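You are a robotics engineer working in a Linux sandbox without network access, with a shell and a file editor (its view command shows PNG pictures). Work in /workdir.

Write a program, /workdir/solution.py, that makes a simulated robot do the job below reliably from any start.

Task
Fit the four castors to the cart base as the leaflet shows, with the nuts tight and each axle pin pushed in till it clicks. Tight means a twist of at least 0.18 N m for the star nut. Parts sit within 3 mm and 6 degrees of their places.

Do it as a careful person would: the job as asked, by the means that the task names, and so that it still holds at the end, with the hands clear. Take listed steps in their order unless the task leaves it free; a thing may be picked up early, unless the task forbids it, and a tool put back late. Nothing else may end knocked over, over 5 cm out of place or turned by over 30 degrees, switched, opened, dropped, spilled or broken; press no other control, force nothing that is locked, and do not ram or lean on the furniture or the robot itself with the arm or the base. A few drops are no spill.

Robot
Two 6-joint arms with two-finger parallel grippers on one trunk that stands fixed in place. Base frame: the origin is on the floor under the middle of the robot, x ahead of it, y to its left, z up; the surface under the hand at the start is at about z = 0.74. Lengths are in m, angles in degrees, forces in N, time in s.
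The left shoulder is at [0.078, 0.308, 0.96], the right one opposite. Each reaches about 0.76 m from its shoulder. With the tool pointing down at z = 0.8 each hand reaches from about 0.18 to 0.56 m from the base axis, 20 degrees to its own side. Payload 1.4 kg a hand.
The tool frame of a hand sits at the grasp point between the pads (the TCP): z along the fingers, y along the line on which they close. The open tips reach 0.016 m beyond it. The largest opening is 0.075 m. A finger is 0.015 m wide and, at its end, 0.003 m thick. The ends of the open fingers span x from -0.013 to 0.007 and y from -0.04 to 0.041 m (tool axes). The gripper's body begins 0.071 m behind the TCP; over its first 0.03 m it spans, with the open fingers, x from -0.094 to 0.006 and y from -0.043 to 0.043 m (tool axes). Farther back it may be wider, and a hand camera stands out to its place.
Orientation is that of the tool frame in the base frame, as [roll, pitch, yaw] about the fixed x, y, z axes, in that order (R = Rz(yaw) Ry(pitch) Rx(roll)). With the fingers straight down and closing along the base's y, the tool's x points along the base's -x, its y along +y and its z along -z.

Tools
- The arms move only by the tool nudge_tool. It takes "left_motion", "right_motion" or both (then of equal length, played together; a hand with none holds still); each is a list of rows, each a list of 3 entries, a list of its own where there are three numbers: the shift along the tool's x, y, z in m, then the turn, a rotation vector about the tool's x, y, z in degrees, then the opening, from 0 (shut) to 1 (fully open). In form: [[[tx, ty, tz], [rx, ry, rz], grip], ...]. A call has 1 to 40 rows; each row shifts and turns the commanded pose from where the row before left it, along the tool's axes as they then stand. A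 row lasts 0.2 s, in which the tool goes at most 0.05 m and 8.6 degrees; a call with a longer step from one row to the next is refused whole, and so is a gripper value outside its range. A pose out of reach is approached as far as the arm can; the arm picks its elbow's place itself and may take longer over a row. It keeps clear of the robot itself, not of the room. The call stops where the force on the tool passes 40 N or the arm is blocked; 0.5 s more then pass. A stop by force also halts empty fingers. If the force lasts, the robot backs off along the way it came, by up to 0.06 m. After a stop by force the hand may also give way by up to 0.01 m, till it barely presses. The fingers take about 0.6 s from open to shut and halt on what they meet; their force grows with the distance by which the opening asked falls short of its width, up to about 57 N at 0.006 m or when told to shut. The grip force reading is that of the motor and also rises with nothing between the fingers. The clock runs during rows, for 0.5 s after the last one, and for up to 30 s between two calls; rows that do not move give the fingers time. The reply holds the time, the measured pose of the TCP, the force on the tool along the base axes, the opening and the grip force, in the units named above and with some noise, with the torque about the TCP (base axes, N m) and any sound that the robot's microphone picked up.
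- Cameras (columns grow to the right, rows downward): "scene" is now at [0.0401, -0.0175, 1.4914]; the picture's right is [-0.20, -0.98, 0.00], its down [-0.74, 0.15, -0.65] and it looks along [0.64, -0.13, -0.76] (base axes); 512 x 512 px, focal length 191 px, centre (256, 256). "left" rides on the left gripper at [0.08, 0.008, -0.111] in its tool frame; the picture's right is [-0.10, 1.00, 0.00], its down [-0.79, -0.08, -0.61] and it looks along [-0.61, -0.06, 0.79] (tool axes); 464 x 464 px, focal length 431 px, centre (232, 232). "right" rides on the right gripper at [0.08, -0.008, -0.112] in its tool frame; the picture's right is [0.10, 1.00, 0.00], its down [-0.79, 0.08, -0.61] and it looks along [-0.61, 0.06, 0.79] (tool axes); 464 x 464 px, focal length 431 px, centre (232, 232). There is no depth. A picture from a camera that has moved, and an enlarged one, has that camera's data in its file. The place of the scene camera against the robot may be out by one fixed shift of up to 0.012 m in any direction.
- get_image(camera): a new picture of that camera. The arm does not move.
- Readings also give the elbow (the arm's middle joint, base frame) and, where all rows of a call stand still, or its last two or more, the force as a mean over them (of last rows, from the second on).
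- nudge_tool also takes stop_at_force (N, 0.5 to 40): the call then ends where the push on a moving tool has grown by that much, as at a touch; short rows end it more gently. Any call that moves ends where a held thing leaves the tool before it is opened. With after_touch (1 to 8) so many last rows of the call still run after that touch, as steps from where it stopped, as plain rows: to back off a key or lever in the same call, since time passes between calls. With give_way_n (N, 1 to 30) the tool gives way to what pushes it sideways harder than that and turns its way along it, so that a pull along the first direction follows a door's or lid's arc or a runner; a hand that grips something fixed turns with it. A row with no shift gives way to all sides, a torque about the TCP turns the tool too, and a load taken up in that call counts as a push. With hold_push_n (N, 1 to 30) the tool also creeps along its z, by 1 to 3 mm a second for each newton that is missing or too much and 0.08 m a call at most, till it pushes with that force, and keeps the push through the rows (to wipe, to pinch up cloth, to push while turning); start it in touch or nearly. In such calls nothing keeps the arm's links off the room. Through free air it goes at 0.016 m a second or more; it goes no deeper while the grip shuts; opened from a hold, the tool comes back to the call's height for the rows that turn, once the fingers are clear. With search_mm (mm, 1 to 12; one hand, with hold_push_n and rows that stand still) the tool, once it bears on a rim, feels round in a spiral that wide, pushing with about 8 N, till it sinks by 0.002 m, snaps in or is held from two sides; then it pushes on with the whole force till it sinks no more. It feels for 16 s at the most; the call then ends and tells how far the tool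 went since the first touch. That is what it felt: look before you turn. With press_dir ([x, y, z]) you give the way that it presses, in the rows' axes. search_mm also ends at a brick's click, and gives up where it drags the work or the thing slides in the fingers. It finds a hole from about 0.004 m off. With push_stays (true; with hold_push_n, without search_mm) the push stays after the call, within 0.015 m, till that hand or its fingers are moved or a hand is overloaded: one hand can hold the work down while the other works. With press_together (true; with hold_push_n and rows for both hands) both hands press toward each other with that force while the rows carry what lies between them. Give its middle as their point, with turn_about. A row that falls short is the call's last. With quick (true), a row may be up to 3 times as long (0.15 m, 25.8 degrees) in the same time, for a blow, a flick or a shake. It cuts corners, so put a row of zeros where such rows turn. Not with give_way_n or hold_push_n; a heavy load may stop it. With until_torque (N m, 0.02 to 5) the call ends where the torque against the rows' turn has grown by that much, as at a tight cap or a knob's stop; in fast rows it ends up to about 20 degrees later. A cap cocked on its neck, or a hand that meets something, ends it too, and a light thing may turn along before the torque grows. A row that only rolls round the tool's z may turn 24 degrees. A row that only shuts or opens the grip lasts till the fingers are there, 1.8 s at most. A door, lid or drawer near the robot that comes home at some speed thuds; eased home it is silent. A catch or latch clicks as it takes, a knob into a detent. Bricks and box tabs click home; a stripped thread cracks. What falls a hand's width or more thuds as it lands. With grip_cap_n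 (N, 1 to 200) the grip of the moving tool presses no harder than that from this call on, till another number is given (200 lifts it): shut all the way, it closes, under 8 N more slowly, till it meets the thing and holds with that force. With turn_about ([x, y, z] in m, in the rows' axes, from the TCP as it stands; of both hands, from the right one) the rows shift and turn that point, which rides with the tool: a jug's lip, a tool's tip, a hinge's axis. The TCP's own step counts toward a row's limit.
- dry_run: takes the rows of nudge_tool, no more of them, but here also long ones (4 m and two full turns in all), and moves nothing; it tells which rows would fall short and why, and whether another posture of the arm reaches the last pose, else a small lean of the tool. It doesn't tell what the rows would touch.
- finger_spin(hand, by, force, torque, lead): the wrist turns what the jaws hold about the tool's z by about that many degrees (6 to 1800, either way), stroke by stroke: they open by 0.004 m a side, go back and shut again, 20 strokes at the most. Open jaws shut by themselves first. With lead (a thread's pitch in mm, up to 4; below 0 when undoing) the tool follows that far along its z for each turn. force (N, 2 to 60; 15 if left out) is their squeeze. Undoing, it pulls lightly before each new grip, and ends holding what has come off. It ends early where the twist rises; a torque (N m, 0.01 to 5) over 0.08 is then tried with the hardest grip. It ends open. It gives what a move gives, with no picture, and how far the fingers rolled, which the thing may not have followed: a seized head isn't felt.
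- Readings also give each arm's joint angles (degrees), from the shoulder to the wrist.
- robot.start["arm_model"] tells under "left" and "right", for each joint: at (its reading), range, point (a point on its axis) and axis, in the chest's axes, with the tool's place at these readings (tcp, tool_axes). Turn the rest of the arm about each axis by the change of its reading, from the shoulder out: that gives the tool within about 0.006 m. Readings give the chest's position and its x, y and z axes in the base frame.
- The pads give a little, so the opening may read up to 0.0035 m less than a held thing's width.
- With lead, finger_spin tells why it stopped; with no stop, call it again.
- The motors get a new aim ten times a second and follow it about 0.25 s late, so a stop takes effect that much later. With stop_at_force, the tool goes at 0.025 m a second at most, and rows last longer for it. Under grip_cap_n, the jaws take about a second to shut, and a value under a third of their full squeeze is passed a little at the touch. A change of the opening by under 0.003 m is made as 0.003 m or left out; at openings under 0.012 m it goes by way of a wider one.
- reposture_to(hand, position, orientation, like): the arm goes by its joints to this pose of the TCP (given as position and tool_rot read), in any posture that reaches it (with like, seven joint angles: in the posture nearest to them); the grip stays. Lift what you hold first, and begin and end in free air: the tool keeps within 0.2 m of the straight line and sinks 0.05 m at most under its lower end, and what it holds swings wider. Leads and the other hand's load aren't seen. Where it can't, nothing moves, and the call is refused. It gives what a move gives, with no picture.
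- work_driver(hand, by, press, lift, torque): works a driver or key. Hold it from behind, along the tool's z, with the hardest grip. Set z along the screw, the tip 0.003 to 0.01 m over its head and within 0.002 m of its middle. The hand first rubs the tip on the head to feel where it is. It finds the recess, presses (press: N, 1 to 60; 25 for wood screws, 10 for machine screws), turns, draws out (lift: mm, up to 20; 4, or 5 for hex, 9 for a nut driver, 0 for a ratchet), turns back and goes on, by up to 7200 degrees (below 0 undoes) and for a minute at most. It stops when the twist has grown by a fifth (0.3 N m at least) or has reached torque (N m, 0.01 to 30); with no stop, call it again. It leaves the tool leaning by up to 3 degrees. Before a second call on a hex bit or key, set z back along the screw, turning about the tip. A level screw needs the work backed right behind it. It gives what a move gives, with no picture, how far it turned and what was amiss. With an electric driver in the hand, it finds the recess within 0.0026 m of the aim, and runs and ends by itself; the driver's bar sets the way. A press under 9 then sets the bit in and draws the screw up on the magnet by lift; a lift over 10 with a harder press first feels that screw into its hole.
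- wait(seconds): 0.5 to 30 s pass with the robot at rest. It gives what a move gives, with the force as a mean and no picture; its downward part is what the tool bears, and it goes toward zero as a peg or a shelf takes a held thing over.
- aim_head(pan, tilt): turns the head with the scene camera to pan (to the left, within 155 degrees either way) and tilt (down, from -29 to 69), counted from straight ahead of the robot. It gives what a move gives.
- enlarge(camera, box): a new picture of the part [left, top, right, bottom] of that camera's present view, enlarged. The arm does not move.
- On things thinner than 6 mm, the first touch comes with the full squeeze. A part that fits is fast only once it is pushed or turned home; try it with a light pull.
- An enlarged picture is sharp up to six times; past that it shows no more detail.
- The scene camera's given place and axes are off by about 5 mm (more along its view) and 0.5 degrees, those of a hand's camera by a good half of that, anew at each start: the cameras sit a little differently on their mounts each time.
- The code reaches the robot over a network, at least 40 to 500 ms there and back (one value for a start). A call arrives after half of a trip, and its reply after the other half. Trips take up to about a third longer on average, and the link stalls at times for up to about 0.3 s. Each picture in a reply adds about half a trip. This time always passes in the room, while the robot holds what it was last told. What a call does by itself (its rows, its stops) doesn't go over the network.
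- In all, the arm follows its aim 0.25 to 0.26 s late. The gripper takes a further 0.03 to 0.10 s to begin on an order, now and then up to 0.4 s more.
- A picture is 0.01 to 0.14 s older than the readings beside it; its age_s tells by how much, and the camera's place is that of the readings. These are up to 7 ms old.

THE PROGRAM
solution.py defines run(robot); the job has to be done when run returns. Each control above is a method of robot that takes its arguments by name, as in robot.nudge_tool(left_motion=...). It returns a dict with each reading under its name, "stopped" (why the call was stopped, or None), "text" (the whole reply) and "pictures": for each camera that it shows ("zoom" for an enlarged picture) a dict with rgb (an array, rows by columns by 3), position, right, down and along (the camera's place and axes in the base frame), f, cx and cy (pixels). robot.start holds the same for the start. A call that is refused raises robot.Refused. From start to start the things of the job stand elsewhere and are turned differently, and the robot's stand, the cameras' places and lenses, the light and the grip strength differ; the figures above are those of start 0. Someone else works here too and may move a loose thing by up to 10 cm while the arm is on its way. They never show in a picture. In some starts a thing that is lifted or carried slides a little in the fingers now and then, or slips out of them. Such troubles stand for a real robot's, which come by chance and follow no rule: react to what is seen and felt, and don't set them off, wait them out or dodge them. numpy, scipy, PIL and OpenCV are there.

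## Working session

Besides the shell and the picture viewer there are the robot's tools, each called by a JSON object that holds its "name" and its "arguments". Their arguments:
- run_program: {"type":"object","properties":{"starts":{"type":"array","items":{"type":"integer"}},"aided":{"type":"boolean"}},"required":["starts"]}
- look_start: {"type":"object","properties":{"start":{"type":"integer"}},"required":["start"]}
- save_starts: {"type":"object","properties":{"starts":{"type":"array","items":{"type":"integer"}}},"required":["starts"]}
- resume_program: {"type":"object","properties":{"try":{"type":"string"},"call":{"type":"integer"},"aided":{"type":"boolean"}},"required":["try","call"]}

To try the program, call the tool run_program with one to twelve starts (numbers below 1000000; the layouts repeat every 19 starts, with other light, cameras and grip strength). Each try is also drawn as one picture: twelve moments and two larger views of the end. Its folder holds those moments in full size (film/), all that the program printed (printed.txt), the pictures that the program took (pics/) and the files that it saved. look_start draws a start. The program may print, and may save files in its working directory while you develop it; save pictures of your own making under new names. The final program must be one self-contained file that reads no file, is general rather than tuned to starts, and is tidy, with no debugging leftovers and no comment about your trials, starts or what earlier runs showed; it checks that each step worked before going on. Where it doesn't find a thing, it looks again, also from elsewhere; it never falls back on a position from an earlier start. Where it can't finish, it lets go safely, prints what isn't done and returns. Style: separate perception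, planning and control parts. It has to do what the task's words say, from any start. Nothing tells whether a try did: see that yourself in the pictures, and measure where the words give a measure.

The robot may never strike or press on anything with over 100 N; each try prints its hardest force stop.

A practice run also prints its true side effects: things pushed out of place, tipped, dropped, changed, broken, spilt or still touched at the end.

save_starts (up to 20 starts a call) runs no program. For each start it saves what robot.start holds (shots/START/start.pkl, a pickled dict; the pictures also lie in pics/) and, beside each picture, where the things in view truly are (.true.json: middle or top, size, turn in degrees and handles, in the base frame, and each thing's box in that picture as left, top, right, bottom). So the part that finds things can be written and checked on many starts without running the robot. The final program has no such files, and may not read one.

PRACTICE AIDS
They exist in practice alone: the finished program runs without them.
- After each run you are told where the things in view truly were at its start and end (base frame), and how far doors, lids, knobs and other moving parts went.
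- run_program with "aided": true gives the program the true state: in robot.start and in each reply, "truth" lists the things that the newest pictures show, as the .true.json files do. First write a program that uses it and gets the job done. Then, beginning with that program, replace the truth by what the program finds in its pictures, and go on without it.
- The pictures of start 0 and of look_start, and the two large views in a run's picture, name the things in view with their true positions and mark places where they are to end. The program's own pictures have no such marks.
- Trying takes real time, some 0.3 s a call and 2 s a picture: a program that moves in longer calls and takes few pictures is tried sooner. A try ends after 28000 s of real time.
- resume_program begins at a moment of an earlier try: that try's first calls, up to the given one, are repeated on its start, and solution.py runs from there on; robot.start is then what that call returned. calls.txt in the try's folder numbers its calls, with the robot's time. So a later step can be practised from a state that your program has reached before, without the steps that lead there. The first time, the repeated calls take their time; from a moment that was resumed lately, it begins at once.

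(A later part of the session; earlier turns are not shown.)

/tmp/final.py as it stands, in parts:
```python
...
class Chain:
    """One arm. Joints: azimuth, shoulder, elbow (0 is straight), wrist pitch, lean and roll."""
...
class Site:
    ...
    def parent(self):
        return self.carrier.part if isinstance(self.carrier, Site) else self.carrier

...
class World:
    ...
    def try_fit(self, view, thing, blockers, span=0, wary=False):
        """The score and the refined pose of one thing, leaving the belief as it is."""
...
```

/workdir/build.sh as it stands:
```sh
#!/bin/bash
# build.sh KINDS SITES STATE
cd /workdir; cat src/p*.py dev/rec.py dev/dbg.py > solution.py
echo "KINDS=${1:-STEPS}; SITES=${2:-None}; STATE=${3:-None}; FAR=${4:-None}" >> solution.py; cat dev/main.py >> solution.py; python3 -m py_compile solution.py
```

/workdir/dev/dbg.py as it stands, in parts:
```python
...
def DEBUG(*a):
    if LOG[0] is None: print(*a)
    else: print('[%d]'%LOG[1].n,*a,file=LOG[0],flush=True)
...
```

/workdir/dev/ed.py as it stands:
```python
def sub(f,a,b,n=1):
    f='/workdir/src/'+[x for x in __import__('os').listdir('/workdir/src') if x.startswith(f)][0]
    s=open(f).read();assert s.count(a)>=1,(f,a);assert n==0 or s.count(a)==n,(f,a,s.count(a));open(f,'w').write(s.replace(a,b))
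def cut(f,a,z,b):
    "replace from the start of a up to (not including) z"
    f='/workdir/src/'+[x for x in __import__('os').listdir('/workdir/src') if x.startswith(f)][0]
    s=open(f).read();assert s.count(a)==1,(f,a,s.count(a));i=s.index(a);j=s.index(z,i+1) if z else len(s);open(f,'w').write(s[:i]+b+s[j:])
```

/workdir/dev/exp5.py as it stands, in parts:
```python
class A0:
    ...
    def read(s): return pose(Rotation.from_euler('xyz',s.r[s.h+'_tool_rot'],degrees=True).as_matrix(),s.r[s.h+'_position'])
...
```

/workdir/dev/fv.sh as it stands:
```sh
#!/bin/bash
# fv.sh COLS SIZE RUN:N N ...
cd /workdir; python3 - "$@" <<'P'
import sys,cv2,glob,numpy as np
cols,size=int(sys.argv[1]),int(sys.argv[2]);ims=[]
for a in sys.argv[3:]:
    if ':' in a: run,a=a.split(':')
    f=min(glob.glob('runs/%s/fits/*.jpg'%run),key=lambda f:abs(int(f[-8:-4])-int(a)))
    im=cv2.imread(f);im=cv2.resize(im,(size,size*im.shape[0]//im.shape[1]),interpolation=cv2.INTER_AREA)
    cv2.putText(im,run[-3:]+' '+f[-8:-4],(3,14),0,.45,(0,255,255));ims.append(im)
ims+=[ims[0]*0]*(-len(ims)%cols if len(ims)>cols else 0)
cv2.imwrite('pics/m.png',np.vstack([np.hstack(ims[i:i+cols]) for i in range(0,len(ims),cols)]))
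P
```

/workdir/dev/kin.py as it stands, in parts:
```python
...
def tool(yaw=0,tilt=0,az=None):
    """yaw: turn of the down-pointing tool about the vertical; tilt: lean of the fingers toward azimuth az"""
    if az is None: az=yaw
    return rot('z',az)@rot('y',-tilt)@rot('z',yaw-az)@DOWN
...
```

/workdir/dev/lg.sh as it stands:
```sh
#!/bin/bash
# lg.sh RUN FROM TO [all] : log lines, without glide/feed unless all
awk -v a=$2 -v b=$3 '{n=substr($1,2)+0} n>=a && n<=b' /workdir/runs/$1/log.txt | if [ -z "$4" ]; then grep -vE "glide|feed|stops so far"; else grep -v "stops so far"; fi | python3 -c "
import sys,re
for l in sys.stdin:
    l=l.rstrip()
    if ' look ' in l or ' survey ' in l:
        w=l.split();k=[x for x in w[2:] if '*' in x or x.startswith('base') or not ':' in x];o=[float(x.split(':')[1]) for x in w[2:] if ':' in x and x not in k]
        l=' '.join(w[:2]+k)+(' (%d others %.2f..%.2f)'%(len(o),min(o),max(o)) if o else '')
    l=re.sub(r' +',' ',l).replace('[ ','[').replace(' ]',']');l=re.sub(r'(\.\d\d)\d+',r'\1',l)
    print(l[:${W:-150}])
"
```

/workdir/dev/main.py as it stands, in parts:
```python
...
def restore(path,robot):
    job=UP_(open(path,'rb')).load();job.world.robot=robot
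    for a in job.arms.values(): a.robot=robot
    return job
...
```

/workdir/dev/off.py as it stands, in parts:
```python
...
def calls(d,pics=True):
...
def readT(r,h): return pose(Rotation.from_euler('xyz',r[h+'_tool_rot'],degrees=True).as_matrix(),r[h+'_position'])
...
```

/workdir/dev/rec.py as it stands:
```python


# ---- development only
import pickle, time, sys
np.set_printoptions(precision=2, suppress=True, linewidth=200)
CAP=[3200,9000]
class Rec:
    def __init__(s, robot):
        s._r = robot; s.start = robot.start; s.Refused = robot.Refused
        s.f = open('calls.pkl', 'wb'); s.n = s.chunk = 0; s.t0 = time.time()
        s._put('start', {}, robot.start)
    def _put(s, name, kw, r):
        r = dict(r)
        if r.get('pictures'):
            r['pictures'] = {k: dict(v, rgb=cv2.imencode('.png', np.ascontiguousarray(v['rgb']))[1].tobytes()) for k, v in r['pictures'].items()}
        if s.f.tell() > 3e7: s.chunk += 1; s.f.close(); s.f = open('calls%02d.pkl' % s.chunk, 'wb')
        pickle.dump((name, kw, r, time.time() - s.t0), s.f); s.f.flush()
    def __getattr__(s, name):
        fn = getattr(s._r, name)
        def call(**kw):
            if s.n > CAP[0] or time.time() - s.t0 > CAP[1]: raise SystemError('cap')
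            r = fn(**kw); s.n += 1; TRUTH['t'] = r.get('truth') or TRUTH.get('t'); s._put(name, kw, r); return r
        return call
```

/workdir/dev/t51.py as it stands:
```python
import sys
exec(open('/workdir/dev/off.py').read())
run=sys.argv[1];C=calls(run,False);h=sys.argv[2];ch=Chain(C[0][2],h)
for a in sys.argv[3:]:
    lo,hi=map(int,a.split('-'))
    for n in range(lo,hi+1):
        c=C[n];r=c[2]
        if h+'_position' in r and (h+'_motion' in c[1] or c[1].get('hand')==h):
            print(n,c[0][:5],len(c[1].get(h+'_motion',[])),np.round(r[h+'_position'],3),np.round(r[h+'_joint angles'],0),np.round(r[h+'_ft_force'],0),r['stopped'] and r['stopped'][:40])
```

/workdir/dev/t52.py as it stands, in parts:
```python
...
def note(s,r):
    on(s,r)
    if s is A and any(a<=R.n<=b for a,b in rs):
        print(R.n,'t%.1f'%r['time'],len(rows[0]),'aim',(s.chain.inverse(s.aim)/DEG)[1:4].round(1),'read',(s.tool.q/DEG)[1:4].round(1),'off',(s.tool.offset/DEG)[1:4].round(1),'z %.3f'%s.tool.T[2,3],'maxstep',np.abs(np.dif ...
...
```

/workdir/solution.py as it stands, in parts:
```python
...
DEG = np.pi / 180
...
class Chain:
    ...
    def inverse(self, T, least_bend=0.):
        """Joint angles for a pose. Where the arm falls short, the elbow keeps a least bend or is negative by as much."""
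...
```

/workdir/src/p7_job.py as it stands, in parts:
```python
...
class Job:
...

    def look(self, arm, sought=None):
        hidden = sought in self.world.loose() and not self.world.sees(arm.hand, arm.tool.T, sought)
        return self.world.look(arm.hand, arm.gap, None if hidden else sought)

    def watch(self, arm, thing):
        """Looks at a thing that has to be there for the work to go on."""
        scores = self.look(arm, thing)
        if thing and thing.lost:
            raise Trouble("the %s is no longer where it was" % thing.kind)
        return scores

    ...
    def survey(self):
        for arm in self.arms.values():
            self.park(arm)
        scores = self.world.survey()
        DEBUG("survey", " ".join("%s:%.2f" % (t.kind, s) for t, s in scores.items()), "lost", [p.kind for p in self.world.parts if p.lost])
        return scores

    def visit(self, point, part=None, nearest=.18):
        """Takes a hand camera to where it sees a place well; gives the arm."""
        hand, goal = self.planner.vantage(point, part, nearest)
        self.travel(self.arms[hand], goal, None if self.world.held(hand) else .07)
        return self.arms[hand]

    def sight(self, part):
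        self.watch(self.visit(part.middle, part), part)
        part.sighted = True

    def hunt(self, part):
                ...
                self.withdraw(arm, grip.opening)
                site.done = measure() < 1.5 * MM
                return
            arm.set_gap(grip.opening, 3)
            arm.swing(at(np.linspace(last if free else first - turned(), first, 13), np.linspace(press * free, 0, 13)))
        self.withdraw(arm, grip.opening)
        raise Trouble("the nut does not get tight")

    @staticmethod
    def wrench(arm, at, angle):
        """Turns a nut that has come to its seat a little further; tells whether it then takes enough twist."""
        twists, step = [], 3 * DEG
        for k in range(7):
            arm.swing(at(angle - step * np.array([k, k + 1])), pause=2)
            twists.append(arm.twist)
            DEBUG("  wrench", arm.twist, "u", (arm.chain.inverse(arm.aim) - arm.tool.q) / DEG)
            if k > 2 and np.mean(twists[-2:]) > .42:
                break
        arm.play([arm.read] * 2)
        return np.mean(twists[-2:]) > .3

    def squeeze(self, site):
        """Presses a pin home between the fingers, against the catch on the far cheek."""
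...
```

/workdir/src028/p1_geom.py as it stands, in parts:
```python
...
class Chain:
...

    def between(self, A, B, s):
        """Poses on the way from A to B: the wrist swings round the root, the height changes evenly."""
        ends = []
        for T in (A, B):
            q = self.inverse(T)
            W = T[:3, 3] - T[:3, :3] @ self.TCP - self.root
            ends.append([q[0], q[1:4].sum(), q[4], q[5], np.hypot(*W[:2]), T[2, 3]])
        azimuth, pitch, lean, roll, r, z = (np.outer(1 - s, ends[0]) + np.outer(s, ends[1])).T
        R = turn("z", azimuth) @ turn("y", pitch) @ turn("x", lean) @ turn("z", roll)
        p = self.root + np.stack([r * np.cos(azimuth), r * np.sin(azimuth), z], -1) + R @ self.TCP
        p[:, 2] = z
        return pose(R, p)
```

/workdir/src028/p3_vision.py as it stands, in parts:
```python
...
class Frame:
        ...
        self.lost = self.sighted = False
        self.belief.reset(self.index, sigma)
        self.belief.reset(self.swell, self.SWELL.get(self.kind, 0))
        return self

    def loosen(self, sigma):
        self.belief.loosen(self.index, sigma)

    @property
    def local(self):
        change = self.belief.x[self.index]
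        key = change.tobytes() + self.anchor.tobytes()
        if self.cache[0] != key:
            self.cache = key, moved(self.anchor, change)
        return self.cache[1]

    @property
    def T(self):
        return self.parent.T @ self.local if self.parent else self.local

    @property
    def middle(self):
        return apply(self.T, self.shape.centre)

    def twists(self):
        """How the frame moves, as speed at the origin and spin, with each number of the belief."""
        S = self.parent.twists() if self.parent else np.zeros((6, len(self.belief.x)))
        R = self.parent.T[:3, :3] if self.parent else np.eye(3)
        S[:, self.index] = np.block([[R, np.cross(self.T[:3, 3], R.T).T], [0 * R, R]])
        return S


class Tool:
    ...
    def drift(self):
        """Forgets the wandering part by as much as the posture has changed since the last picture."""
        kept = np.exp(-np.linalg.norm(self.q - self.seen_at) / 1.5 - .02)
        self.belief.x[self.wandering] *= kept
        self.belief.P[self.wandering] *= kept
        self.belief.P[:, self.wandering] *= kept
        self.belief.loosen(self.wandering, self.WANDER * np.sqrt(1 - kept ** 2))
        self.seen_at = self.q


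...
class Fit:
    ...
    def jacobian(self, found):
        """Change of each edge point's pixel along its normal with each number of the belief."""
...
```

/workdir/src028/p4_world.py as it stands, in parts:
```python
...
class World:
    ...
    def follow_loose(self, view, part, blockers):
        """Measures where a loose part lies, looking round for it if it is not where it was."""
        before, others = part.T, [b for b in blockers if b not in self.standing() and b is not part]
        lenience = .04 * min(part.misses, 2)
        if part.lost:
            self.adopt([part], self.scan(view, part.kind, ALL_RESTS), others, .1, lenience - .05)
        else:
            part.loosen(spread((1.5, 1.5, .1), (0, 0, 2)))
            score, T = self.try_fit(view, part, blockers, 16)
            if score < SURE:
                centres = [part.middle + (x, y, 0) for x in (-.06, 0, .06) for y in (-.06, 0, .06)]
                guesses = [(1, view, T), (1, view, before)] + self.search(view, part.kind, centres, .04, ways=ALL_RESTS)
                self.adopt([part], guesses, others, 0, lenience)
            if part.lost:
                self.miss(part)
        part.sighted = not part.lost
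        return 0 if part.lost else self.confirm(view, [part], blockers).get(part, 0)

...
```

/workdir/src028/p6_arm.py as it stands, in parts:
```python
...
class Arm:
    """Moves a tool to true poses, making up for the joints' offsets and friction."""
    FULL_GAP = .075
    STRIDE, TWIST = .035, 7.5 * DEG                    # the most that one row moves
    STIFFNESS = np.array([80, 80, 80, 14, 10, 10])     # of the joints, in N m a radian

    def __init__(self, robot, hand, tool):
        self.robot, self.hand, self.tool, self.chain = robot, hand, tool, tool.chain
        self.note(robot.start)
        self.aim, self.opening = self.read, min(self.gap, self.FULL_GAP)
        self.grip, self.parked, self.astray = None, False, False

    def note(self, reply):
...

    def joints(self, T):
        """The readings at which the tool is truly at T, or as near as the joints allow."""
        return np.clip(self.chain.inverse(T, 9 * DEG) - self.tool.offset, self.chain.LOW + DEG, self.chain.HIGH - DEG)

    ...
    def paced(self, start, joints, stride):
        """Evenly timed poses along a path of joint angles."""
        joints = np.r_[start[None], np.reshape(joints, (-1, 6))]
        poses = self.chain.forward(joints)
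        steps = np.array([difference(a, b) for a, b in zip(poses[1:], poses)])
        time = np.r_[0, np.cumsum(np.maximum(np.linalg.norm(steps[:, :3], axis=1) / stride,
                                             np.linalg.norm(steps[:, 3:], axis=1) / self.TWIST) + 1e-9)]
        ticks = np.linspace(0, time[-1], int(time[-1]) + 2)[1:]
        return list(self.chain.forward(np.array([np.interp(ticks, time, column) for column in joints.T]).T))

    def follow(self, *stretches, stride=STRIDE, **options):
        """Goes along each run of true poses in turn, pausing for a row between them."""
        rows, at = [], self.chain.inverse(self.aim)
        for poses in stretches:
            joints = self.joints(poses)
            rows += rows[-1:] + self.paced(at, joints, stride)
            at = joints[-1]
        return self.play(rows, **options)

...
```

```bash
cd /workdir; python3 - <<'E'
exec(open('/workdir/dev/ed.py').read())
sub('p6','''        self.grip, self.parked, self.astray = None, False, False
''','''        self.grip, self.parked, self.astray, self.shaken = None, False, False, False
''')
sub('p6','''    def joints(self, T):
''','''    def settle(self):
        """Lets the hand come to rest after a long move; till then it is not where the readings put it."""
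        for _ in range(4 * self.shaken):
            before = self.tool.q
            self.note(self.robot.wait(seconds=.5))
            DEBUG("  settle %.2f" % (np.abs(self.tool.q - before).max() / DEG))
            if np.abs(self.tool.q - before).max() < .3 * DEG:
                break
        self.shaken = False

    def joints(self, T):
''')
sub('p6','''        rows, at = [], self.chain.inverse(self.aim)
''','''        rows, at, self.shaken = [], self.chain.inverse(self.aim), True
''')
sub('p7','''    def look(self, arm, sought=None):
''','''    def look(self, arm, sought=None):
        arm.settle()
''')
E
sed -i 's/for a in job.arms.values(): a.robot=robot$/for a in job.arms.values(): a.robot=robot;a.__dict__.setdefault("shaken",False)/' dev/main.py; grep -n shaken dev/main.py; ./build.sh "('nut',)" None "'/workdir/runs/028_start135/state_0970.pkl'"; tail -50 solution.py | grep KINDS=
```

```text
25:    for a in job.arms.values(): a.robot=robot;a.__dict__.setdefault("shaken",False)
KINDS=('nut',); SITES=None; STATE='/workdir/runs/028_start135/state_0970.pkl'; FAR=None
```

{"name": "resume_program", "arguments": {"try": "028_start135", "call": 970}}

```text
start 135: the program ran to its end; ended at 1697 s after 194 calls; force stops 1, the hardest at 40 N; side effects: none; picture: runs/031_start135/film.png
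truly, at the start (base frame, m): cart base middle [0.554, 0.081, 0.773], turned 85.0 degrees; bumper pad middle [0.392, 0.448, 0.753], turned -90.0 degrees; castor fork middle [0.392, 0.31, 0.771], turned -90.0 degrees; castor wheel middle [0.392, -0.151, 0.776], turned -90.0 degrees; bumper pad middle [0.474, 0.448, 0.753], turned -90.0 degrees; castor fork middle [0.474, 0.31, 0.771], turned -90.0 degrees; castor wheel middle [0.474, -0.151, 0.776], turned -90.0 degrees; bumper pad middle [0.556, 0.448, 0.753], turned -90.0 degrees; castor fork middle [0.556, 0.31, 0.771], turned -90.0 degrees; castor wheel middle [0.556, -0.151, 0.776], turned -90.0 degrees; bumper pad middle [0.656, 0.413, 0.753], turned 172.0 degrees; castor fork middle [0.638, 0.31, 0.771], turned -90.0 degrees; castor wheel middle [0.638, -0.151, 0.776], turned -90.0 degrees; star nut middle [0.434, -0.364, 0.757], turned 140.0 degrees; axle pin middle [0.397, -0.235, 0.763], turned -90.0 degrees; star nut middle [0.52, -0.401, 0.748], turned 77.0 degrees
truly, at the end (base frame, m): cart base middle [0.403, 0.086, 0.773], turned 90.0 degrees; bumper pad middle [0.481, -0.011, 0.779], turned 90.0 degrees; castor fork middle [0.481, -0.016, 0.805], turned 91.0 degrees; castor wheel middle [0.392, -0.151, 0.776], turned -90.0 degrees; bumper pad middle [0.482, 0.183, 0.779], turned -91.0 degrees; castor fork middle [0.482, 0.187, 0.805], turned -89.0 degrees; castor wheel middle [0.474, -0.151, 0.776], turned -90.0 degrees; bumper pad middle [0.324, -0.011, 0.779], turned -90.0 degrees; castor fork middle [0.326, -0.016, 0.805], turned 89.0 degrees; castor wheel middle [0.556, -0.151, 0.776], turned -90.0 degrees; bumper pad middle [0.327, 0.184, 0.779], turned 90.0 degrees; castor fork middle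 [0.326, 0.189, 0.805], turned -91.0 degrees; castor wheel middle [0.638, -0.151, 0.776], turned -90.0 degrees; star nut middle [0.482, 0.153, 0.795], turned 172.0 degrees; axle pin middle [0.397, -0.236, 0.763], turned -88.0 degrees; star nut middle [0.325, 0.019, 0.795], turned -63.0 degrees
FAILED no hand can look there
pad:++++ fork:++++ nut:++-+ wheel:---- pin:---- effort 99 1164 calls 388 s
```

```bash
cd /workdir; W=170 dev/lg.sh 031_start135 970 1200 | grep -v "settle" | head -120; grep settle runs/031_start135/log.txt | awk '{printf "%s%s ",$1,$3}'
```

```text
[970] ===== nut (-1, 1) [0.34 0.16]
[974] look nut*:0.70 (3 others 0.55..0.71)
[974] grab nut [0.77 -0.23 0.75] 10.0 ('right', 54, 0.02)
[979] adopt nut 1 0 [0.66 0.66 0.11 0.11 0.1 0.03 0.03]
[979] look nut*:0.66 (1 others 0.34..0.34)
[979] hover change [18.89 4.69 0.19 -0.06 0.02 -0.]
[979] grab nut [0.78 -0.22 0.75] inf None
[979] stretch 1.1 right [-24. 60. 90.] 0.01 0.04 9.98
[984] look nut*:0.71
[984] hover change [-5.6 0.06 0.09 -0.06 0.02 -0.]
[990] look nut*:0.63
[999] adopt nut 1 0 [0.68 0.16 0.16 0.03]
[999] look nut*:0.68
[999] grab nut [0.76 -0.22 0.75] 8.5 ('right', 54, 0.02)
[1003] look (1 others 0.53..0.53)
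[1003] hover change [0.7 -1.09 0.02 0.02 0. 0.]
[1009] look (2 others 0.26..0.32)
[1013] gripped nut gap 0.0 short -2.8
[1015] TROUBLE the fingers did not get hold of the nut
[1022] adopt nut 1 0 [0.59 0.59]
[1022] look nut*:0.69 (3 others 0.29..0.71)
[1022] grab nut [0.78 -0.23 0.75] inf None
[1022] stretch 0.7 right [12. 64. -50.] 0.01 0.05 8.04
[1023] HEARD stopped in row 12 (right hand): the arm was blocked; the commanded pose is now the measured one ['stopped in row 12 (right hand): the arm was blocked; the co
[1024] resumed [0.03 -1.85 1.71 -1.93 0.04 0.03]
[1027] adopt nut 1 0 [0.63 0.1 0.14 0.1 0.09]
[1027] look nut*:0.62
[1027] hover change [21.68 0.72 -0.02 0.01 -0.1 0.]
[1027] grab nut [0.81 -0.23 0.75] inf None
[1027] stretch 5.4 right [-18. 64. 90.] 0.01 0.02 2.08
[1032] look nut*:0.58
[1032] hover change [-6.65 -0.43 0.09 -0.07 0.05 -0.]
[1038] look nut*:0.61
[1046] look nut*:0.68
[1046] grab nut [0.79 -0.23 0.75] inf None
[1046] stretch 0.8 right [-24. 60. 90.] 0.02 0.04 8.07
[1049] look nut*:0.66
[1049] hover change [3.98 0.5 0. -0.04 -0.05 0.]
[1055] look nut*:0.59
[1058] HEARD stopped in row 1 (right hand): the arm was blocked; the commanded pose is now the measured one ['stopped in row 1 (right hand): the arm was blocked; the comm
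[1059] HEARD stopped in row 6 (right hand): the arm was blocked (hand on something outside); the commanded pose is now the measured one ['stopped in row 6 (right hand): t
[1063] look (1 others 0.74..0.74)
[1064] resumed [0.14 1.11 -1.21 1.36 0.15 0.03]
[1068] adopt nut 1 0 [0.59 0.09 0.19 0.15 0.]
[1068] look nut*:0.69 (3 others 0.32..0.69)
[1068] grab nut [0.78 -0.23 0.75] inf None
[1068] stretch -0.3 right [0. 60. 90.] 0.01 0.05 9.22
[1071] look nut*:0.64
[1071] hover change [4.23 1.61 -0.34 -0. 0.02 -0.]
[1075] look nut*:0.57
[1076] HEARD stopped in row 4 (right hand): the arm was blocked; the commanded pose is now the measured one ['stopped in row 4 (right hand): the arm was blocked; the comm
[1078] HEARD stopped in row 2 (right hand): the arm was blocked (hand on something outside); the commanded pose is now the measured one ['stopped in row 2 (right hand): t
[1082] look
[1083] resumed [0.17 -0.07 0.24 -0.21 0.04 -0.08]
[1086] look nut*:0.66 (3 others 0.35..0.70)
[1086] grab nut [0.78 -0.24 0.75] inf None
[1086] stretch 0.2 right [-6. 58. 90.] 0.01 0.05 8.38
[1090] look nut*:0.63
[1090] hover change [3.92 1.15 -0.31 -0.01 -0.02 0.]
[1097] look nut*:0.47
[1099] HEARD stopped in row 2 (right hand): the arm was blocked; the commanded pose is now the measured one ['stopped in row 2 (right hand): the arm was blocked; the comm
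[1100] HEARD stopped in row 4 (right hand): the arm was blocked; the commanded pose is now the measured one ['stopped in row 4 (right hand): the arm was blocked; the comm
[1101] HEARD stopped in row 2 (right hand): the force on the tool passed its limit at 40 N (the readings are from after the stop); the commanded pose is now the measured 
[1103] adopt nut 1 0 [0.47 0.17]
[1103] look nut*:0.57
[1103] grab nut [0.81 -0.23 0.75] inf None
[1103] grab nut [0.81 -0.23 0.75] inf None
[1103] grab nut [0.81 -0.23 0.75] inf None
[1103] grab nut [0.81 -0.23 0.75] inf None
[1103] grab nut [0.81 -0.23 0.75] inf None
[1105] resumed [0.07 0.68 -0.86 0.58 -0.04 0.]
[1110] adopt nut 1 0 [0.61 0.61 0.31 0.18 0.17 0. 0.]
[1110] survey base:0.79 lost [] (21 others 0.42..0.87)
[1110] TROUBLE no nut can be got at
[1113] adopt nut 1 0 [0.6 0.14]
[1113] look nut*:0.67 (3 others 0.15..0.71)
[1113] grab nut [0.8 -0.24 0.75] inf None
[1113] stretch 0.2 right [18. 66. -70.] 0.01 0.07 6.14
[1116] look nut*:0.59
[1116] hover change [5.38 0.83 -2.7 0.05 0.6 -0.12]
[1122] adopt nut 1 1 [0.23 0.1 0.12 0.07]
[1122] look nut*:0.00
[1122] TROUBLE the nut is no longer where it was
[1128] adopt nut 1 0 [0.51 0.4 0.35 0.21 0.2 0. 0.]
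[1128] survey base:0.79 lost [] (21 others 0.44..0.87)
[1132] adopt nut 1 0 [0.61 0.25]
[1132] look nut*:0.67 (3 others 0.10..0.70)
[1132] grab nut [0.8 -0.24 0.75] inf None
[1132] stretch 0.0 right [18. 66. -70.] 0.01 0.07 6.77
[1135] look nut*:0.58
[1135] hover change [5.41 0.78 -2.76 0.03 0.48 -0.08]
[1141] adopt nut 1 1 [0.07 0.15 0.15 0.12]
[1141] look nut*:0.00
[1141] TROUBLE the nut is no longer where it was
[1147] adopt nut 1 0 [0.42 0.29 0.35 0.21 0.17 0.03 0.]
[1147] survey base:0.79 lost [] (21 others 0.45..0.88)
[1151] adopt nut 1 0 [0.56 0.18]
[1151] look nut*:0.66 (3 others 0.12..0.71)
[1151] grab nut [0.8 -0.24 0.75] inf None
[1151] stretch 0.1 right [18. 66. -70.] 0.01 0.07 6.41
[1155] look nut*:0.59
[1155] hover change [5.52 0.9 -2.83 -0.03 0.47 -0.]
[1161] adopt nut 1 0 [0.38 0.14 0.11]
[1161] look nut*:0.40
[1161] TROUBLE things look different from near by
[1161] TROUBLE no hand can look there
[1161] TROUBLE no hand can look there
[1161] TROUBLE no hand can look there
[1161] TROUBLE no hand can look there
[1161] TROUBLE no hand can look there
[1161] TROUBLE no hand can look there
[1161] TROUBLE no hand can look there
[1161] TROUBLE no hand can look there
[1161] FAILED no hand can look there
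[973]0.02 [976]0.87 [977]0.73 [978]0.01 [982]0.32 [983]0.01 [989]0.27 [998]0.08 [1001]0.56 [1002]0.19 [1008]0.13 [1018]0.77 [1019]0.65 [1020]0.48 [1021]0.06 [1025]0.39 [1026]0.18 [1030]0.43 [1031]0.10 [1037]0.00 [1045]0.07 [1048]0.23 [1054]0.02 [1061]0.67 [1062]0.03 [1066]0.60 [1067]0.07 [1070]0.08 [1074]0.02 [1080]0.52 [1081]0.08 [1085]0.01 [1088]0.78 [1089]0.20 [1095]0.31 [1096]0.02 [1102]0.23 [1112]0.09 [1115]0.14 [1121]0.25 [1131]0.12 [1134]0.08 [1139]1.06 [1140]0.03 [1150]0.12 [1153]0.52 [1154]0.11 [1159]0.49 [1160]0.00 
```

```bash
cd /workdir; R=031_start135; dev/fv.sh 4 330 $R:974 $R:979 $R:984 $R:990 $R:999 $R:1003 $R:1009 $R:1022 $R:1027 $R:1049 $R:1055 $R:1122; python3 dev/t51.py $R right 971-1060 | cut -c1-120
```

```text
Traceback (most recent call last):
  File "/workdir/dev/t51.py", line 7, in <module>
    c=C[n];r=c[2]
      ~^^^
IndexError: list index out of range
```

View /workdir/pics/m.png

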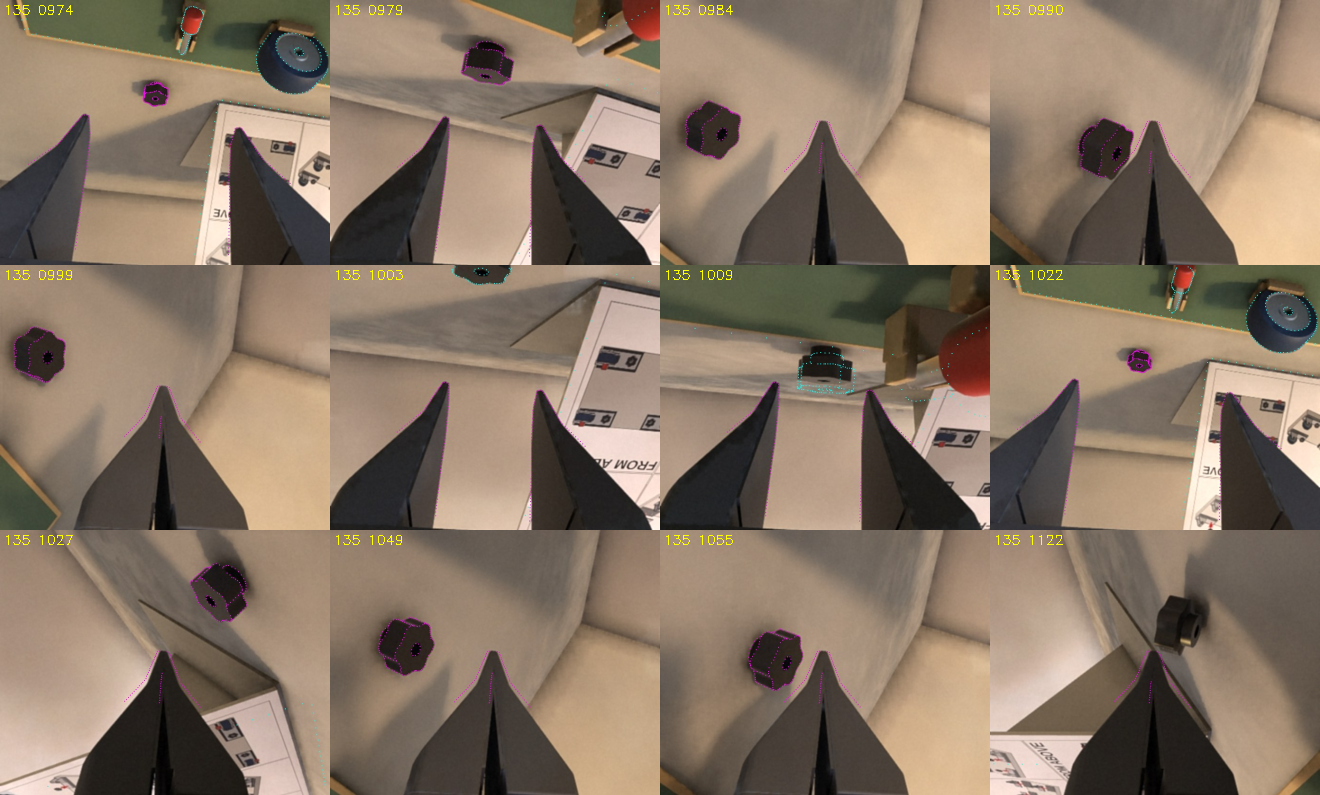

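```bash
cd /workdir; python3 - <<'E'
exec(open('/workdir/dev/off.py').read())
np.set_printoptions(precision=3,suppress=True,linewidth=200)
C=calls('031_start135',False)
ch=Chain(calls('028_start135',False)[0][2],'right')
for n in list(range(974,981))+list(range(999,1010))+list(range(1017,1028)):
    c=C[n-970];r=c[2];s=''
    if 'right_position' in r: s+='t%.1f '%r['time']+str(np.round(r['right_position'],3))+str((ch.inverse(readT(r,'right'))/DEG).round(1))+str(r['right_ft_force'])+str(r['right_wrist_torque'])+str(len(c[1].get('right_motion',[])))
    for k,p in r.get('pictures',{}).items(): s+=' pic %s along %s age %s'%(np.round(p['position'],3),np.round(p['along'],3),p.get('age_s'))
    print(n,c[0][:5],s)
print(C[1023-970][2]['text'][:400]); print(C[977-970][2]['text'])
E
```

```text
974 get_i  pic [ 0.478 -0.28   0.958] along [ 0.861  0.138 -0.49 ] age 0.034
975 nudge t1391.0 [ 0.732 -0.242  0.777][  5.   80.9  15.   38.1  -2.4 -11. ][5.2, 0.5, -0.6][-0.01, 0.07, -0.01]8
976 wait t1392.0 [ 0.737 -0.242  0.785][  5.   80.6  14.7  37.2  -2.4 -11. ][5.0, 0.1, -1.0][0.02, 0.06, -0.03]0
977 wait t1393.1 [ 0.735 -0.242  0.781][  5.   80.5  15.5  37.1  -2.4 -11.1][4.4, 0.8, -0.8][-0.02, 0.1, -0.01]0
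978 wait t1394.1 [ 0.735 -0.242  0.781][  5.   80.5  15.5  37.1  -2.4 -11.1][4.9, 0.2, -0.8][0.0, 0.06, -0.01]0
979 get_i  pic [ 0.605 -0.281  0.8  ] along [ 0.95   0.292 -0.106] age 0.036
980 nudge t1400.1 [ 0.742 -0.24   0.816][  5.1  84.6  -0.   47.   -2.7 -11.5][0.1, 0.9, 0.2][0.0, 0.02, 0.01]1
999 get_i  pic [ 0.677 -0.134  0.862] along [ 0.453 -0.812 -0.366] age 0.029
1000 nudge t1426.5 [ 0.742 -0.237  0.81 ][ 4.7 77.8 16.1 36.2 -3.1 -2.8][3.6, -0.1, -1.1][0.0, 0.03, -0.02]17
1001 wait t1427.6 [ 0.741 -0.237  0.808][ 4.7 77.7 16.7 36.  -3.  -2.8][1.6, -0.5, 0.0][-0.01, 0.02, -0.05]0
1002 wait t1428.6 [ 0.741 -0.237  0.808][ 4.7 77.6 16.9 35.9 -3.  -2.8][1.7, 0.1, -0.6][-0.02, 0.0, 0.01]0
1003 get_i  pic [ 0.607 -0.265  0.819] along [ 0.976  0.211 -0.046] age 0.048
1004 nudge t1430.1 [ 0.747 -0.24   0.798][ 4.4 78.2 19.3 31.  -3.2 -3. ][-3.2, -0.1, 1.4][-0.01, 0.06, -0.02]3
1005 nudge t1431.3 [ 0.734 -0.245  0.759][ 4.1 80.1 22.1 29.7 -3.1 -2.9][-5.0, 0.1, 1.1][0.03, 0.01, -0.04]3
1006 nudge t1432.0 [ 0.737 -0.245  0.761][ 4.1 80.8 20.6 29.9 -2.9 -2.8][-0.5, 0.0, 0.2][0.0, -0.04, -0.01]1
1007 nudge t1433.0 [ 0.736 -0.248  0.756][ 3.9 81.1 20.8 29.9 -2.9 -2.7][-0.1, 0.0, 0.4][0.02, 0.03, 0.02]2
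1008 wait t1434.0 [ 0.736 -0.248  0.756][ 3.9 81.1 20.9 29.8 -2.9 -2.8][0.7, 0.0, 0.6][-0.01, -0.02, -0.01]0
1009 get_i  pic [ 0.602 -0.274  0.77 ] along [ 0.978  0.194 -0.07 ] age 0.051
1017 nudge t1444.4 [ 0.593 -0.262  0.897][ 4.2 48.7 41.5 64.3  0.1 -1.5][-4.5, -1.3, -0.5][0.02, -0.01, 0.0]8
1018 wait t1445.4 [ 0.59  -0.262  0.889][ 4.2 49.5 41.7 64.5  0.  -1.5][-4.6, 0.0, -0.6][-0.03, -0.03, 0.0]0
1019 wait t1446.5 [ 0.588 -0.262  0.889][ 4.2 49.4 41.7 65.2  0.  -1.5][-4.0, -0.6, -1.0][0.03, 0.0, -0.02]0
1020 wait t1447.5 [ 0.59  -0.262  0.892][ 4.2 49.4 41.2 65.1  0.  -1.5][-3.8, -0.7, -0.4][0.04, -0.04, -0.03]0
1021 wait t1448.6 [ 0.59  -0.262  0.892][ 4.2 49.5 41.1 65.2  0.  -1.5][-5.3, 0.0, -0.2][0.0, -0.01, 0.01]0
1022 get_i  pic [ 0.473 -0.28   0.96 ] along [ 0.871  0.139 -0.471] age 0.031
1023 nudge t1457.5 [ 0.782 -0.248  0.793][  4.8  84.   15.7  22.5  -9.2 -55.2][3.9, 0.9, 0.0][0.02, 0.09, 0.0]12
1024 repos t1458.3 [ 0.777 -0.249  0.777][  4.8  85.9  14.   24.4  -9.3 -55.2][2.8, 0.8, -1.3][0.0, 0.02, -0.02]0
1025 wait t1459.4 [ 0.779 -0.249  0.779][  4.8  85.8  14.   24.   -9.2 -55.1][3.6, 0.2, -1.4][0.04, 0.02, -0.02]0
1026 wait t1460.5 [ 0.778 -0.249  0.779][  4.8  85.8  14.2  23.9  -9.2 -55.1][4.0, 0.1, -0.9][-0.03, 0.03, -0.04]0
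1027 get_i  pic [ 0.682 -0.344  0.801] along [ 0.687  0.714 -0.138] age 0.019
time: 1457.5
left_position: [0.1644, 0.3765, 0.9429]
left_tool_rot: [-178.3, -1.9, -141.5]
left_ft_force: [0.3, -0.7, 0.2]
left_wrist_torque: [0.01, 0.01, -0.04]
left_finger_gap: 0.0428
left_grip_force: 0.0
left_joint angles: [-38.5, -19.8, 0.0, 129.7, 72.0, 88.3, 0.1]
left_elbow: [0.006, 0.257, 1.2082]
right_position: [0.7823, -0.2481, 0.7933]
right_tool_rot: [-129.2, 33.6, -98.6]
right_ft_force:
time: 1393.1
left_position: [0.1644, 0.3765, 0.9429]
left_tool_rot: [-178.3, -1.9, -141.5]
left_ft_force: [-0.2, -0.1, -0.3]
left_mean force: [-0.05, -0.15, -0.22]
left_wrist_torque: [-0.02, -0.03, 0.0]
left_finger_gap: 0.0428
left_grip_force: 0.0
left_joint angles: [-38.5, -19.8, 0.0, 129.7, 72.0, 88.3, 0.1]
left_elbow: [0.006, 0.257, 1.2082]
right_position: [0.7348, -0.2421, 0.7811]
right_tool_rot: [-170.7, 46.2, -158.9]
right_ft_force: [4.4, 0.8, -0.8]
right_mean force: [4.46, 0.56, -1.04]
right_wrist_torque: [-0.02, 0.1, -0.01]
right_finger_gap: 0.0415
right_grip_force: 0.0
right_joint angles: [5.0, 80.6, 0.0, 29.0, 23.5, 87.6, -11.0]
right_elbow: [0.3391, -0.2751, 1.003]
chest position: [0.0, -0.0, 0.96]
chest axes: [[1.0, 0.0, 0.0], [0.0, 1.0, 0.0], [0.0, 0.0, 1.0]]
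head pan, tilt: [0.0, 56.0]
```

```bash
cd /workdir; python3 - <<'E'
exec(open('/workdir/dev/ed.py').read())
sub('p1','''    def between(self, A, B, s):
''','''    @staticmethod
    def stretch(q):
        """How far the arm is stretched out: 0 with the elbow well bent, 1 with it all but straight."""
        return np.clip((50 * DEG - q[..., 2]) / (25 * DEG), 0, 1)

    def between(self, A, B, s):
''')
sub('p3','''    def twists(self):
        J = self.chain.jacobian(self.q + self.offset)
''','''    @property
    def sway(self):
        """How many times its usual amount the tool may be off; stretched out, the arm gives more."""
        return 1 + 2 * self.chain.stretch(self.q)

    def twists(self):
        J = self.chain.jacobian(self.q + self.offset)
''')
sub('p3','''self.WANDER * np.sqrt(1 - kept ** 2))''','''self.WANDER * self.sway ** np.array([0, 1, 1, 1, 0, 0]) * np.sqrt(1 - kept ** 2))''')
sub('p4','''self.try_fit(view, part, blockers, 16)''','''self.try_fit(view, part, blockers, 16 * view.camera.parent.sway)''')
cut('p6','''        time = np.r_[0, np.cumsum(np.maximum(np.linalg''','''        ticks = ''','''        bending = np.abs(np.diff(joints[:, 1:4], axis=0)).max(1) * self.chain.stretch(joints[1:])
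        time = np.r_[0, np.cumsum(np.max([np.linalg.norm(steps[:, :3], axis=1) / stride,
                                          np.linalg.norm(steps[:, 3:], axis=1) / self.TWIST, bending / self.BEND], 0) + 1e-9)]
''')
sub('p6','''    STIFFNESS =''','''    BEND = 2 * DEG                                     # the same for a joint of an arm that is stretched out
    STIFFNESS =''')
sub('p7','''        self.watch(self.visit(part.middle, part), part)
        part.sighted = True
''','''        try:
            arm = self.visit(part.middle, part)
        except Trouble:
            self.survey()
            raise
        self.watch(arm, part)
        part.sighted = True
''')
E
grep -n "def paced" -A14 src/p6_arm.py; grep -n "def slide" -A22 src/p3_vision.py;  ./build.sh "('nut',)" None "'/workdir/runs/028_start135/state_0970.pkl'"
```

```text
74:    def paced(self, start, joints, stride):
75-        """Evenly timed poses along a path of joint angles."""
76-        joints = np.r_[start[None], np.reshape(joints, (-1, 6))]
77-        poses = self.chain.forward(joints)
78-        steps = np.array([difference(a, b) for a, b in zip(poses[1:], poses)])
79-        bending = np.abs(np.diff(joints[:, 1:4], axis=0)).max(1) * self.chain.stretch(joints[1:])
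80-        time = np.r_[0, np.cumsum(np.max([np.linalg.norm(steps[:, :3], axis=1) / stride,
81-                                          np.linalg.norm(steps[:, 3:], axis=1) / self.TWIST, bending / self.BEND], 0) + 1e-9)]
82-        ticks = np.linspace(0, time[-1], int(time[-1]) + 2)[1:]
83-        return list(self.chain.forward(np.array([np.interp(ticks, time, column) for column in joints.T]).T))
84-
85-    def follow(self, *stretches, stride=STRIDE, **options):
86-        """Goes along each run of true poses in turn, pausing for a row between them."""
87-        rows, at, self.shaken = [], self.chain.inverse(self.aim), True
88-        for poses in stretches:
238:    def slide(self, edges, span, count=80, peaks=1):
239-        """The best shifts in pixels, within the span, of a set of edge points, each with its score."""
240-        span = min(int(span / 2) + 1, self.BORDER * 2 // 3)
241-        cells = (edges[:, 3:5] / 2).astype(int) + self.BORDER - span
242-        usable = ((cells >= 0) & (cells < self.limit // 2 + 2 * (self.BORDER - span))).all(1)
243-        if usable.sum() < max(8, len(edges) / 2):
244-            return [(0., np.zeros(2))]
245-        weight = np.cumsum(edges[:, 8] * usable)
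246-        picked = np.searchsorted(weight, (np.arange(count) + .5) / count * weight[-1])
247-        sectors = np.round(heading(edges[picked, 5:7]) * 8 / np.pi)
248-        total = np.zeros((2 * span + 1, 2 * span + 1), np.float32)
249-        for u, v, tone, sector in np.c_[cells[picked], edges[picked, 7], sectors].astype(int).tolist():
250-            total += self.response(tone, sector)[v:v + 2 * span + 1, u:u + 2 * span + 1]
251-        best = []
252-        for _ in range(peaks):
253-            _, top, _, at = cv2.minMaxLoc(total)
254-            best.append((top / count, 2. * (np.array(at) - span)))
255-            cv2.circle(total, at, 12, 0, -1)
256-        return best
257-
258-
259-class Fit:
260-    """Corrects the belief until the edges of the given things lie on those of one picture."""
```

{"name": "resume_program", "arguments": {"try": "028_start135", "call": 970}}

```text
start 135: the program ran to its end; ended at 1881 s after 153 calls; force stops 0; side effects: none; picture: runs/032_start135/film.png
truly, at the start (base frame, m): cart base middle [0.554, 0.081, 0.773], turned 85.0 degrees; bumper pad middle [0.392, 0.448, 0.753], turned -90.0 degrees; castor fork middle [0.392, 0.31, 0.771], turned -90.0 degrees; castor wheel middle [0.392, -0.151, 0.776], turned -90.0 degrees; bumper pad middle [0.474, 0.448, 0.753], turned -90.0 degrees; castor fork middle [0.474, 0.31, 0.771], turned -90.0 degrees; castor wheel middle [0.474, -0.151, 0.776], turned -90.0 degrees; bumper pad middle [0.556, 0.448, 0.753], turned -90.0 degrees; castor fork middle [0.556, 0.31, 0.771], turned -90.0 degrees; castor wheel middle [0.556, -0.151, 0.776], turned -90.0 degrees; bumper pad middle [0.656, 0.413, 0.753], turned 172.0 degrees; castor fork middle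 [0.638, 0.31, 0.771], turned -90.0 degrees; castor wheel middle [0.638, -0.151, 0.776], turned -90.0 degrees; star nut middle [0.434, -0.364, 0.757], turned 140.0 degrees; axle pin middle [0.397, -0.235, 0.763], turned -90.0 degrees; star nut middle [0.52, -0.401, 0.748], turned 77.0 degrees
truly, at the end (base frame, m): cart base middle [0.404, 0.086, 0.773], turned 90.0 degrees; bumper pad middle [0.481, -0.011, 0.779], turned 90.0 degrees; castor fork middle [0.481, -0.016, 0.805], turned 91.0 degrees; castor wheel middle [0.392, -0.151, 0.776], turned -90.0 degrees; bumper pad middle [0.482, 0.183, 0.779], turned -91.0 degrees; castor fork middle [0.482, 0.187, 0.805], turned -89.0 degrees; castor wheel middle [0.474, -0.151, 0.776], turned -90.0 degrees; bumper pad middle [0.324, -0.011, 0.779], turned -90.0 degrees; castor fork middle [0.326, -0.016, 0.805], turned 89.0 degrees; castor wheel middle [0.556, -0.151, 0.776], turned -90.0 degrees; bumper pad middle [0.327, 0.184, 0.779], turned 90.0 degrees; castor fork middle [0.327, 0.189, 0.805], turned -91.0 degrees; castor wheel middle [0.638, -0.151, 0.776], turned -90.0 degrees; star nut middle [0.482, 0.153, 0.795], turned 172.0 degrees; axle pin middle [0.397, -0.236, 0.763], turned -88.0 degrees; star nut middle [0.325, 0.019, 0.795], turned -63.0 degrees
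FAILED no nut can be got at
pad:++++ fork:++++ nut:++-+ wheel:---- pin:---- effort 98 1123 calls 725 s
```

```bash
cd /workdir; W=130 dev/lg.sh 032_start135 970 1200 | grep -v "settle" | head -75; grep settle runs/032_start135/log.txt | awk '{printf "%s%s ",$1,$3}'; ls runs/032_start135/fits | tr '\n' ' '
```

```text
[970] ===== nut (-1, 1) [0.34 0.16]
[974] look nut*:0.70 (3 others 0.57..0.69)
[974] grab nut [0.77 -0.23 0.75] 10.1 ('right', 54, 0.02)
[975] HEARD stopped in row 16 (right hand): the arm was blocked; the commanded pose is now the measured one ['stopped in row 16 (r
[976] resumed [-0. -0.61 1.91 -0.55 -0.11 -0.02]
[979] look (1 others 0.28..0.28)
[979] hover change [-0. -0. -0. -0. -0. -0.]
[986] look (2 others 0.34..0.42)
[990] gripped nut gap 0.0 short 5.1
[992] TROUBLE the fingers did not get hold of the nut
[995] look nut*:0.69 (3 others 0.62..0.68)
[995] grab nut [0.77 -0.24 0.75] inf None
[995] stretch -0.3 right [0. 58. 90.] 0.02 0.04 8.06
[998] look nut*:0.62
[998] hover change [3.03 1.27 -0.22 -0. 0.06 0.]
[1004] look nut*:0.55
[1006] HEARD stopped in row 3 (right hand): the arm was blocked; the commanded pose is now the measured one ['stopped in row 3 (ri
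[1007] HEARD stopped in row 8 (right hand): the arm was blocked; the commanded pose is now the measured one ['stopped in row 8 (ri
[1011] look (1 others 0.29..0.29)
[1012] resumed [0.13 0.13 -0.39 -0.04 0.12 0.03]
[1015] adopt nut 1 0 [0.69 0.15]
[1015] look nut*:0.71 (3 others 0.56..0.64)
[1015] grab nut [0.8 -0.23 0.75] inf None
[1015] stretch 0.3 right [18. 66. -70.] 0.01 0.07 7.85
[1018] adopt nut 1 0 [0.53 0.2 0.19 0.1]
[1018] look nut*:0.62
[1018] hover change [-10.32 -2.06 -0.38 -27.58 167.69 -53.5]
[1018] grab nut [0.8 -0.23 0.75] inf None
[1018] stretch 1.1 right [18. 68. -70.] 0.01 0.07 4.86
[1021] look nut*:0.60
[1021] hover change [1.55 -0.35 -0.09 0.01 -0.03 -0.01]
[1027] look nut*:0.60
[1031] HEARD stopped in row 4 (right hand): the arm was blocked (hand on something outside); the commanded pose is now the measure
[1034] look
[1035] resumed [0.02 1.06 -1.61 1.04 0.09 -0.]
[1038] look nut*:0.71 (3 others 0.25..0.68)
[1038] grab nut [0.8 -0.23 0.75] inf None
[1038] grab nut [0.8 -0.23 0.75] inf None
[1038] grab nut [0.8 -0.23 0.75] inf None
[1038] grab nut [0.8 -0.23 0.75] inf None
[1038] grab nut [0.8 -0.23 0.75] inf None
[1038] grab nut [0.8 -0.23 0.75] inf None
[1038] grab nut [0.8 -0.23 0.75] inf None
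[1038] grab nut [0.8 -0.23 0.75] inf None
[1043] adopt pin 1 0 [0.75 0.74 0.76 0.38 0.37 0.33 0.29]
[1043] survey base:0.81 lost [] (21 others 0.42..0.87)
[1043] TROUBLE no nut can be got at
[1046] look nut*:0.72 (3 others 0.50..0.70)
[1046] grab nut [0.8 -0.23 0.75] inf None
[1046] grab nut [0.8 -0.23 0.75] inf None
[1046] grab nut [0.8 -0.23 0.75] inf None
[1046] grab nut [0.8 -0.23 0.75] inf None
[1046] grab nut [0.8 -0.23 0.75] inf None
[1046] grab nut [0.8 -0.23 0.75] inf None
[1046] grab nut [0.8 -0.23 0.75] inf None
[1046] grab nut [0.8 -0.23 0.75] inf None
[1051] survey base:0.80 lost [] (21 others 0.44..0.87)
[1051] TROUBLE no nut can be got at
[1054] look nut*:0.70 (3 others 0.49..0.71)
[1054] grab nut [0.8 -0.23 0.75] inf None
[1054] grab nut [0.8 -0.23 0.75] inf None
[1054] grab nut [0.8 -0.23 0.75] inf None
[1054] grab nut [0.8 -0.23 0.75] inf None
[1054] grab nut [0.8 -0.23 0.75] inf None
[1054] grab nut [0.8 -0.23 0.75] inf None
[1054] grab nut [0.8 -0.23 0.75] inf None
[1054] grab nut [0.8 -0.23 0.75] inf None
[1059] survey base:0.80 lost [] (21 others 0.45..0.87)
[1059] TROUBLE no nut can be got at
[1062] look nut*:0.72 (3 others 0.49..0.71)
[1062] grab nut [0.8 -0.23 0.75] inf None
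[1062] grab nut [0.8 -0.23 0.75] inf None
[1062] grab nut [0.8 -0.23 0.75] inf None
[1062] grab nut [0.8 -0.23 0.75] inf None
[1062] grab nut [0.8 -0.23 0.75] inf None
[973]0.23 [977]0.83 [978]0.22 [984]0.37 [985]0.00 [994]0.02 [997]0.26 [1003]0.12 [1009]0.93 [1010]0.10 [1014]0.00 [1017]0.10 [1020]0.10 [1026]0.29 [1033]0.23 [1037]0.03 [1045]0.03 [1053]0.21 [1061]0.03 [1069]0.12 [1077]0.03 [1085]0.17 [1093]0.10 [1101]0.03 [1109]0.00 [1117]0.03 0974.jpg 0979.jpg 0986.jpg 0995.jpg 0998.jpg 1004.jpg 1011.jpg 1015.jpg 1018.jpg 1021.jpg 1027.jpg 1034.jpg 1038.jpg 1046.jpg 1054.jpg 1062.jpg 1070.jpg 1078.jpg 1086.jpg 1094.jpg 1102.jpg 1110.jpg 1118.jpg 
```

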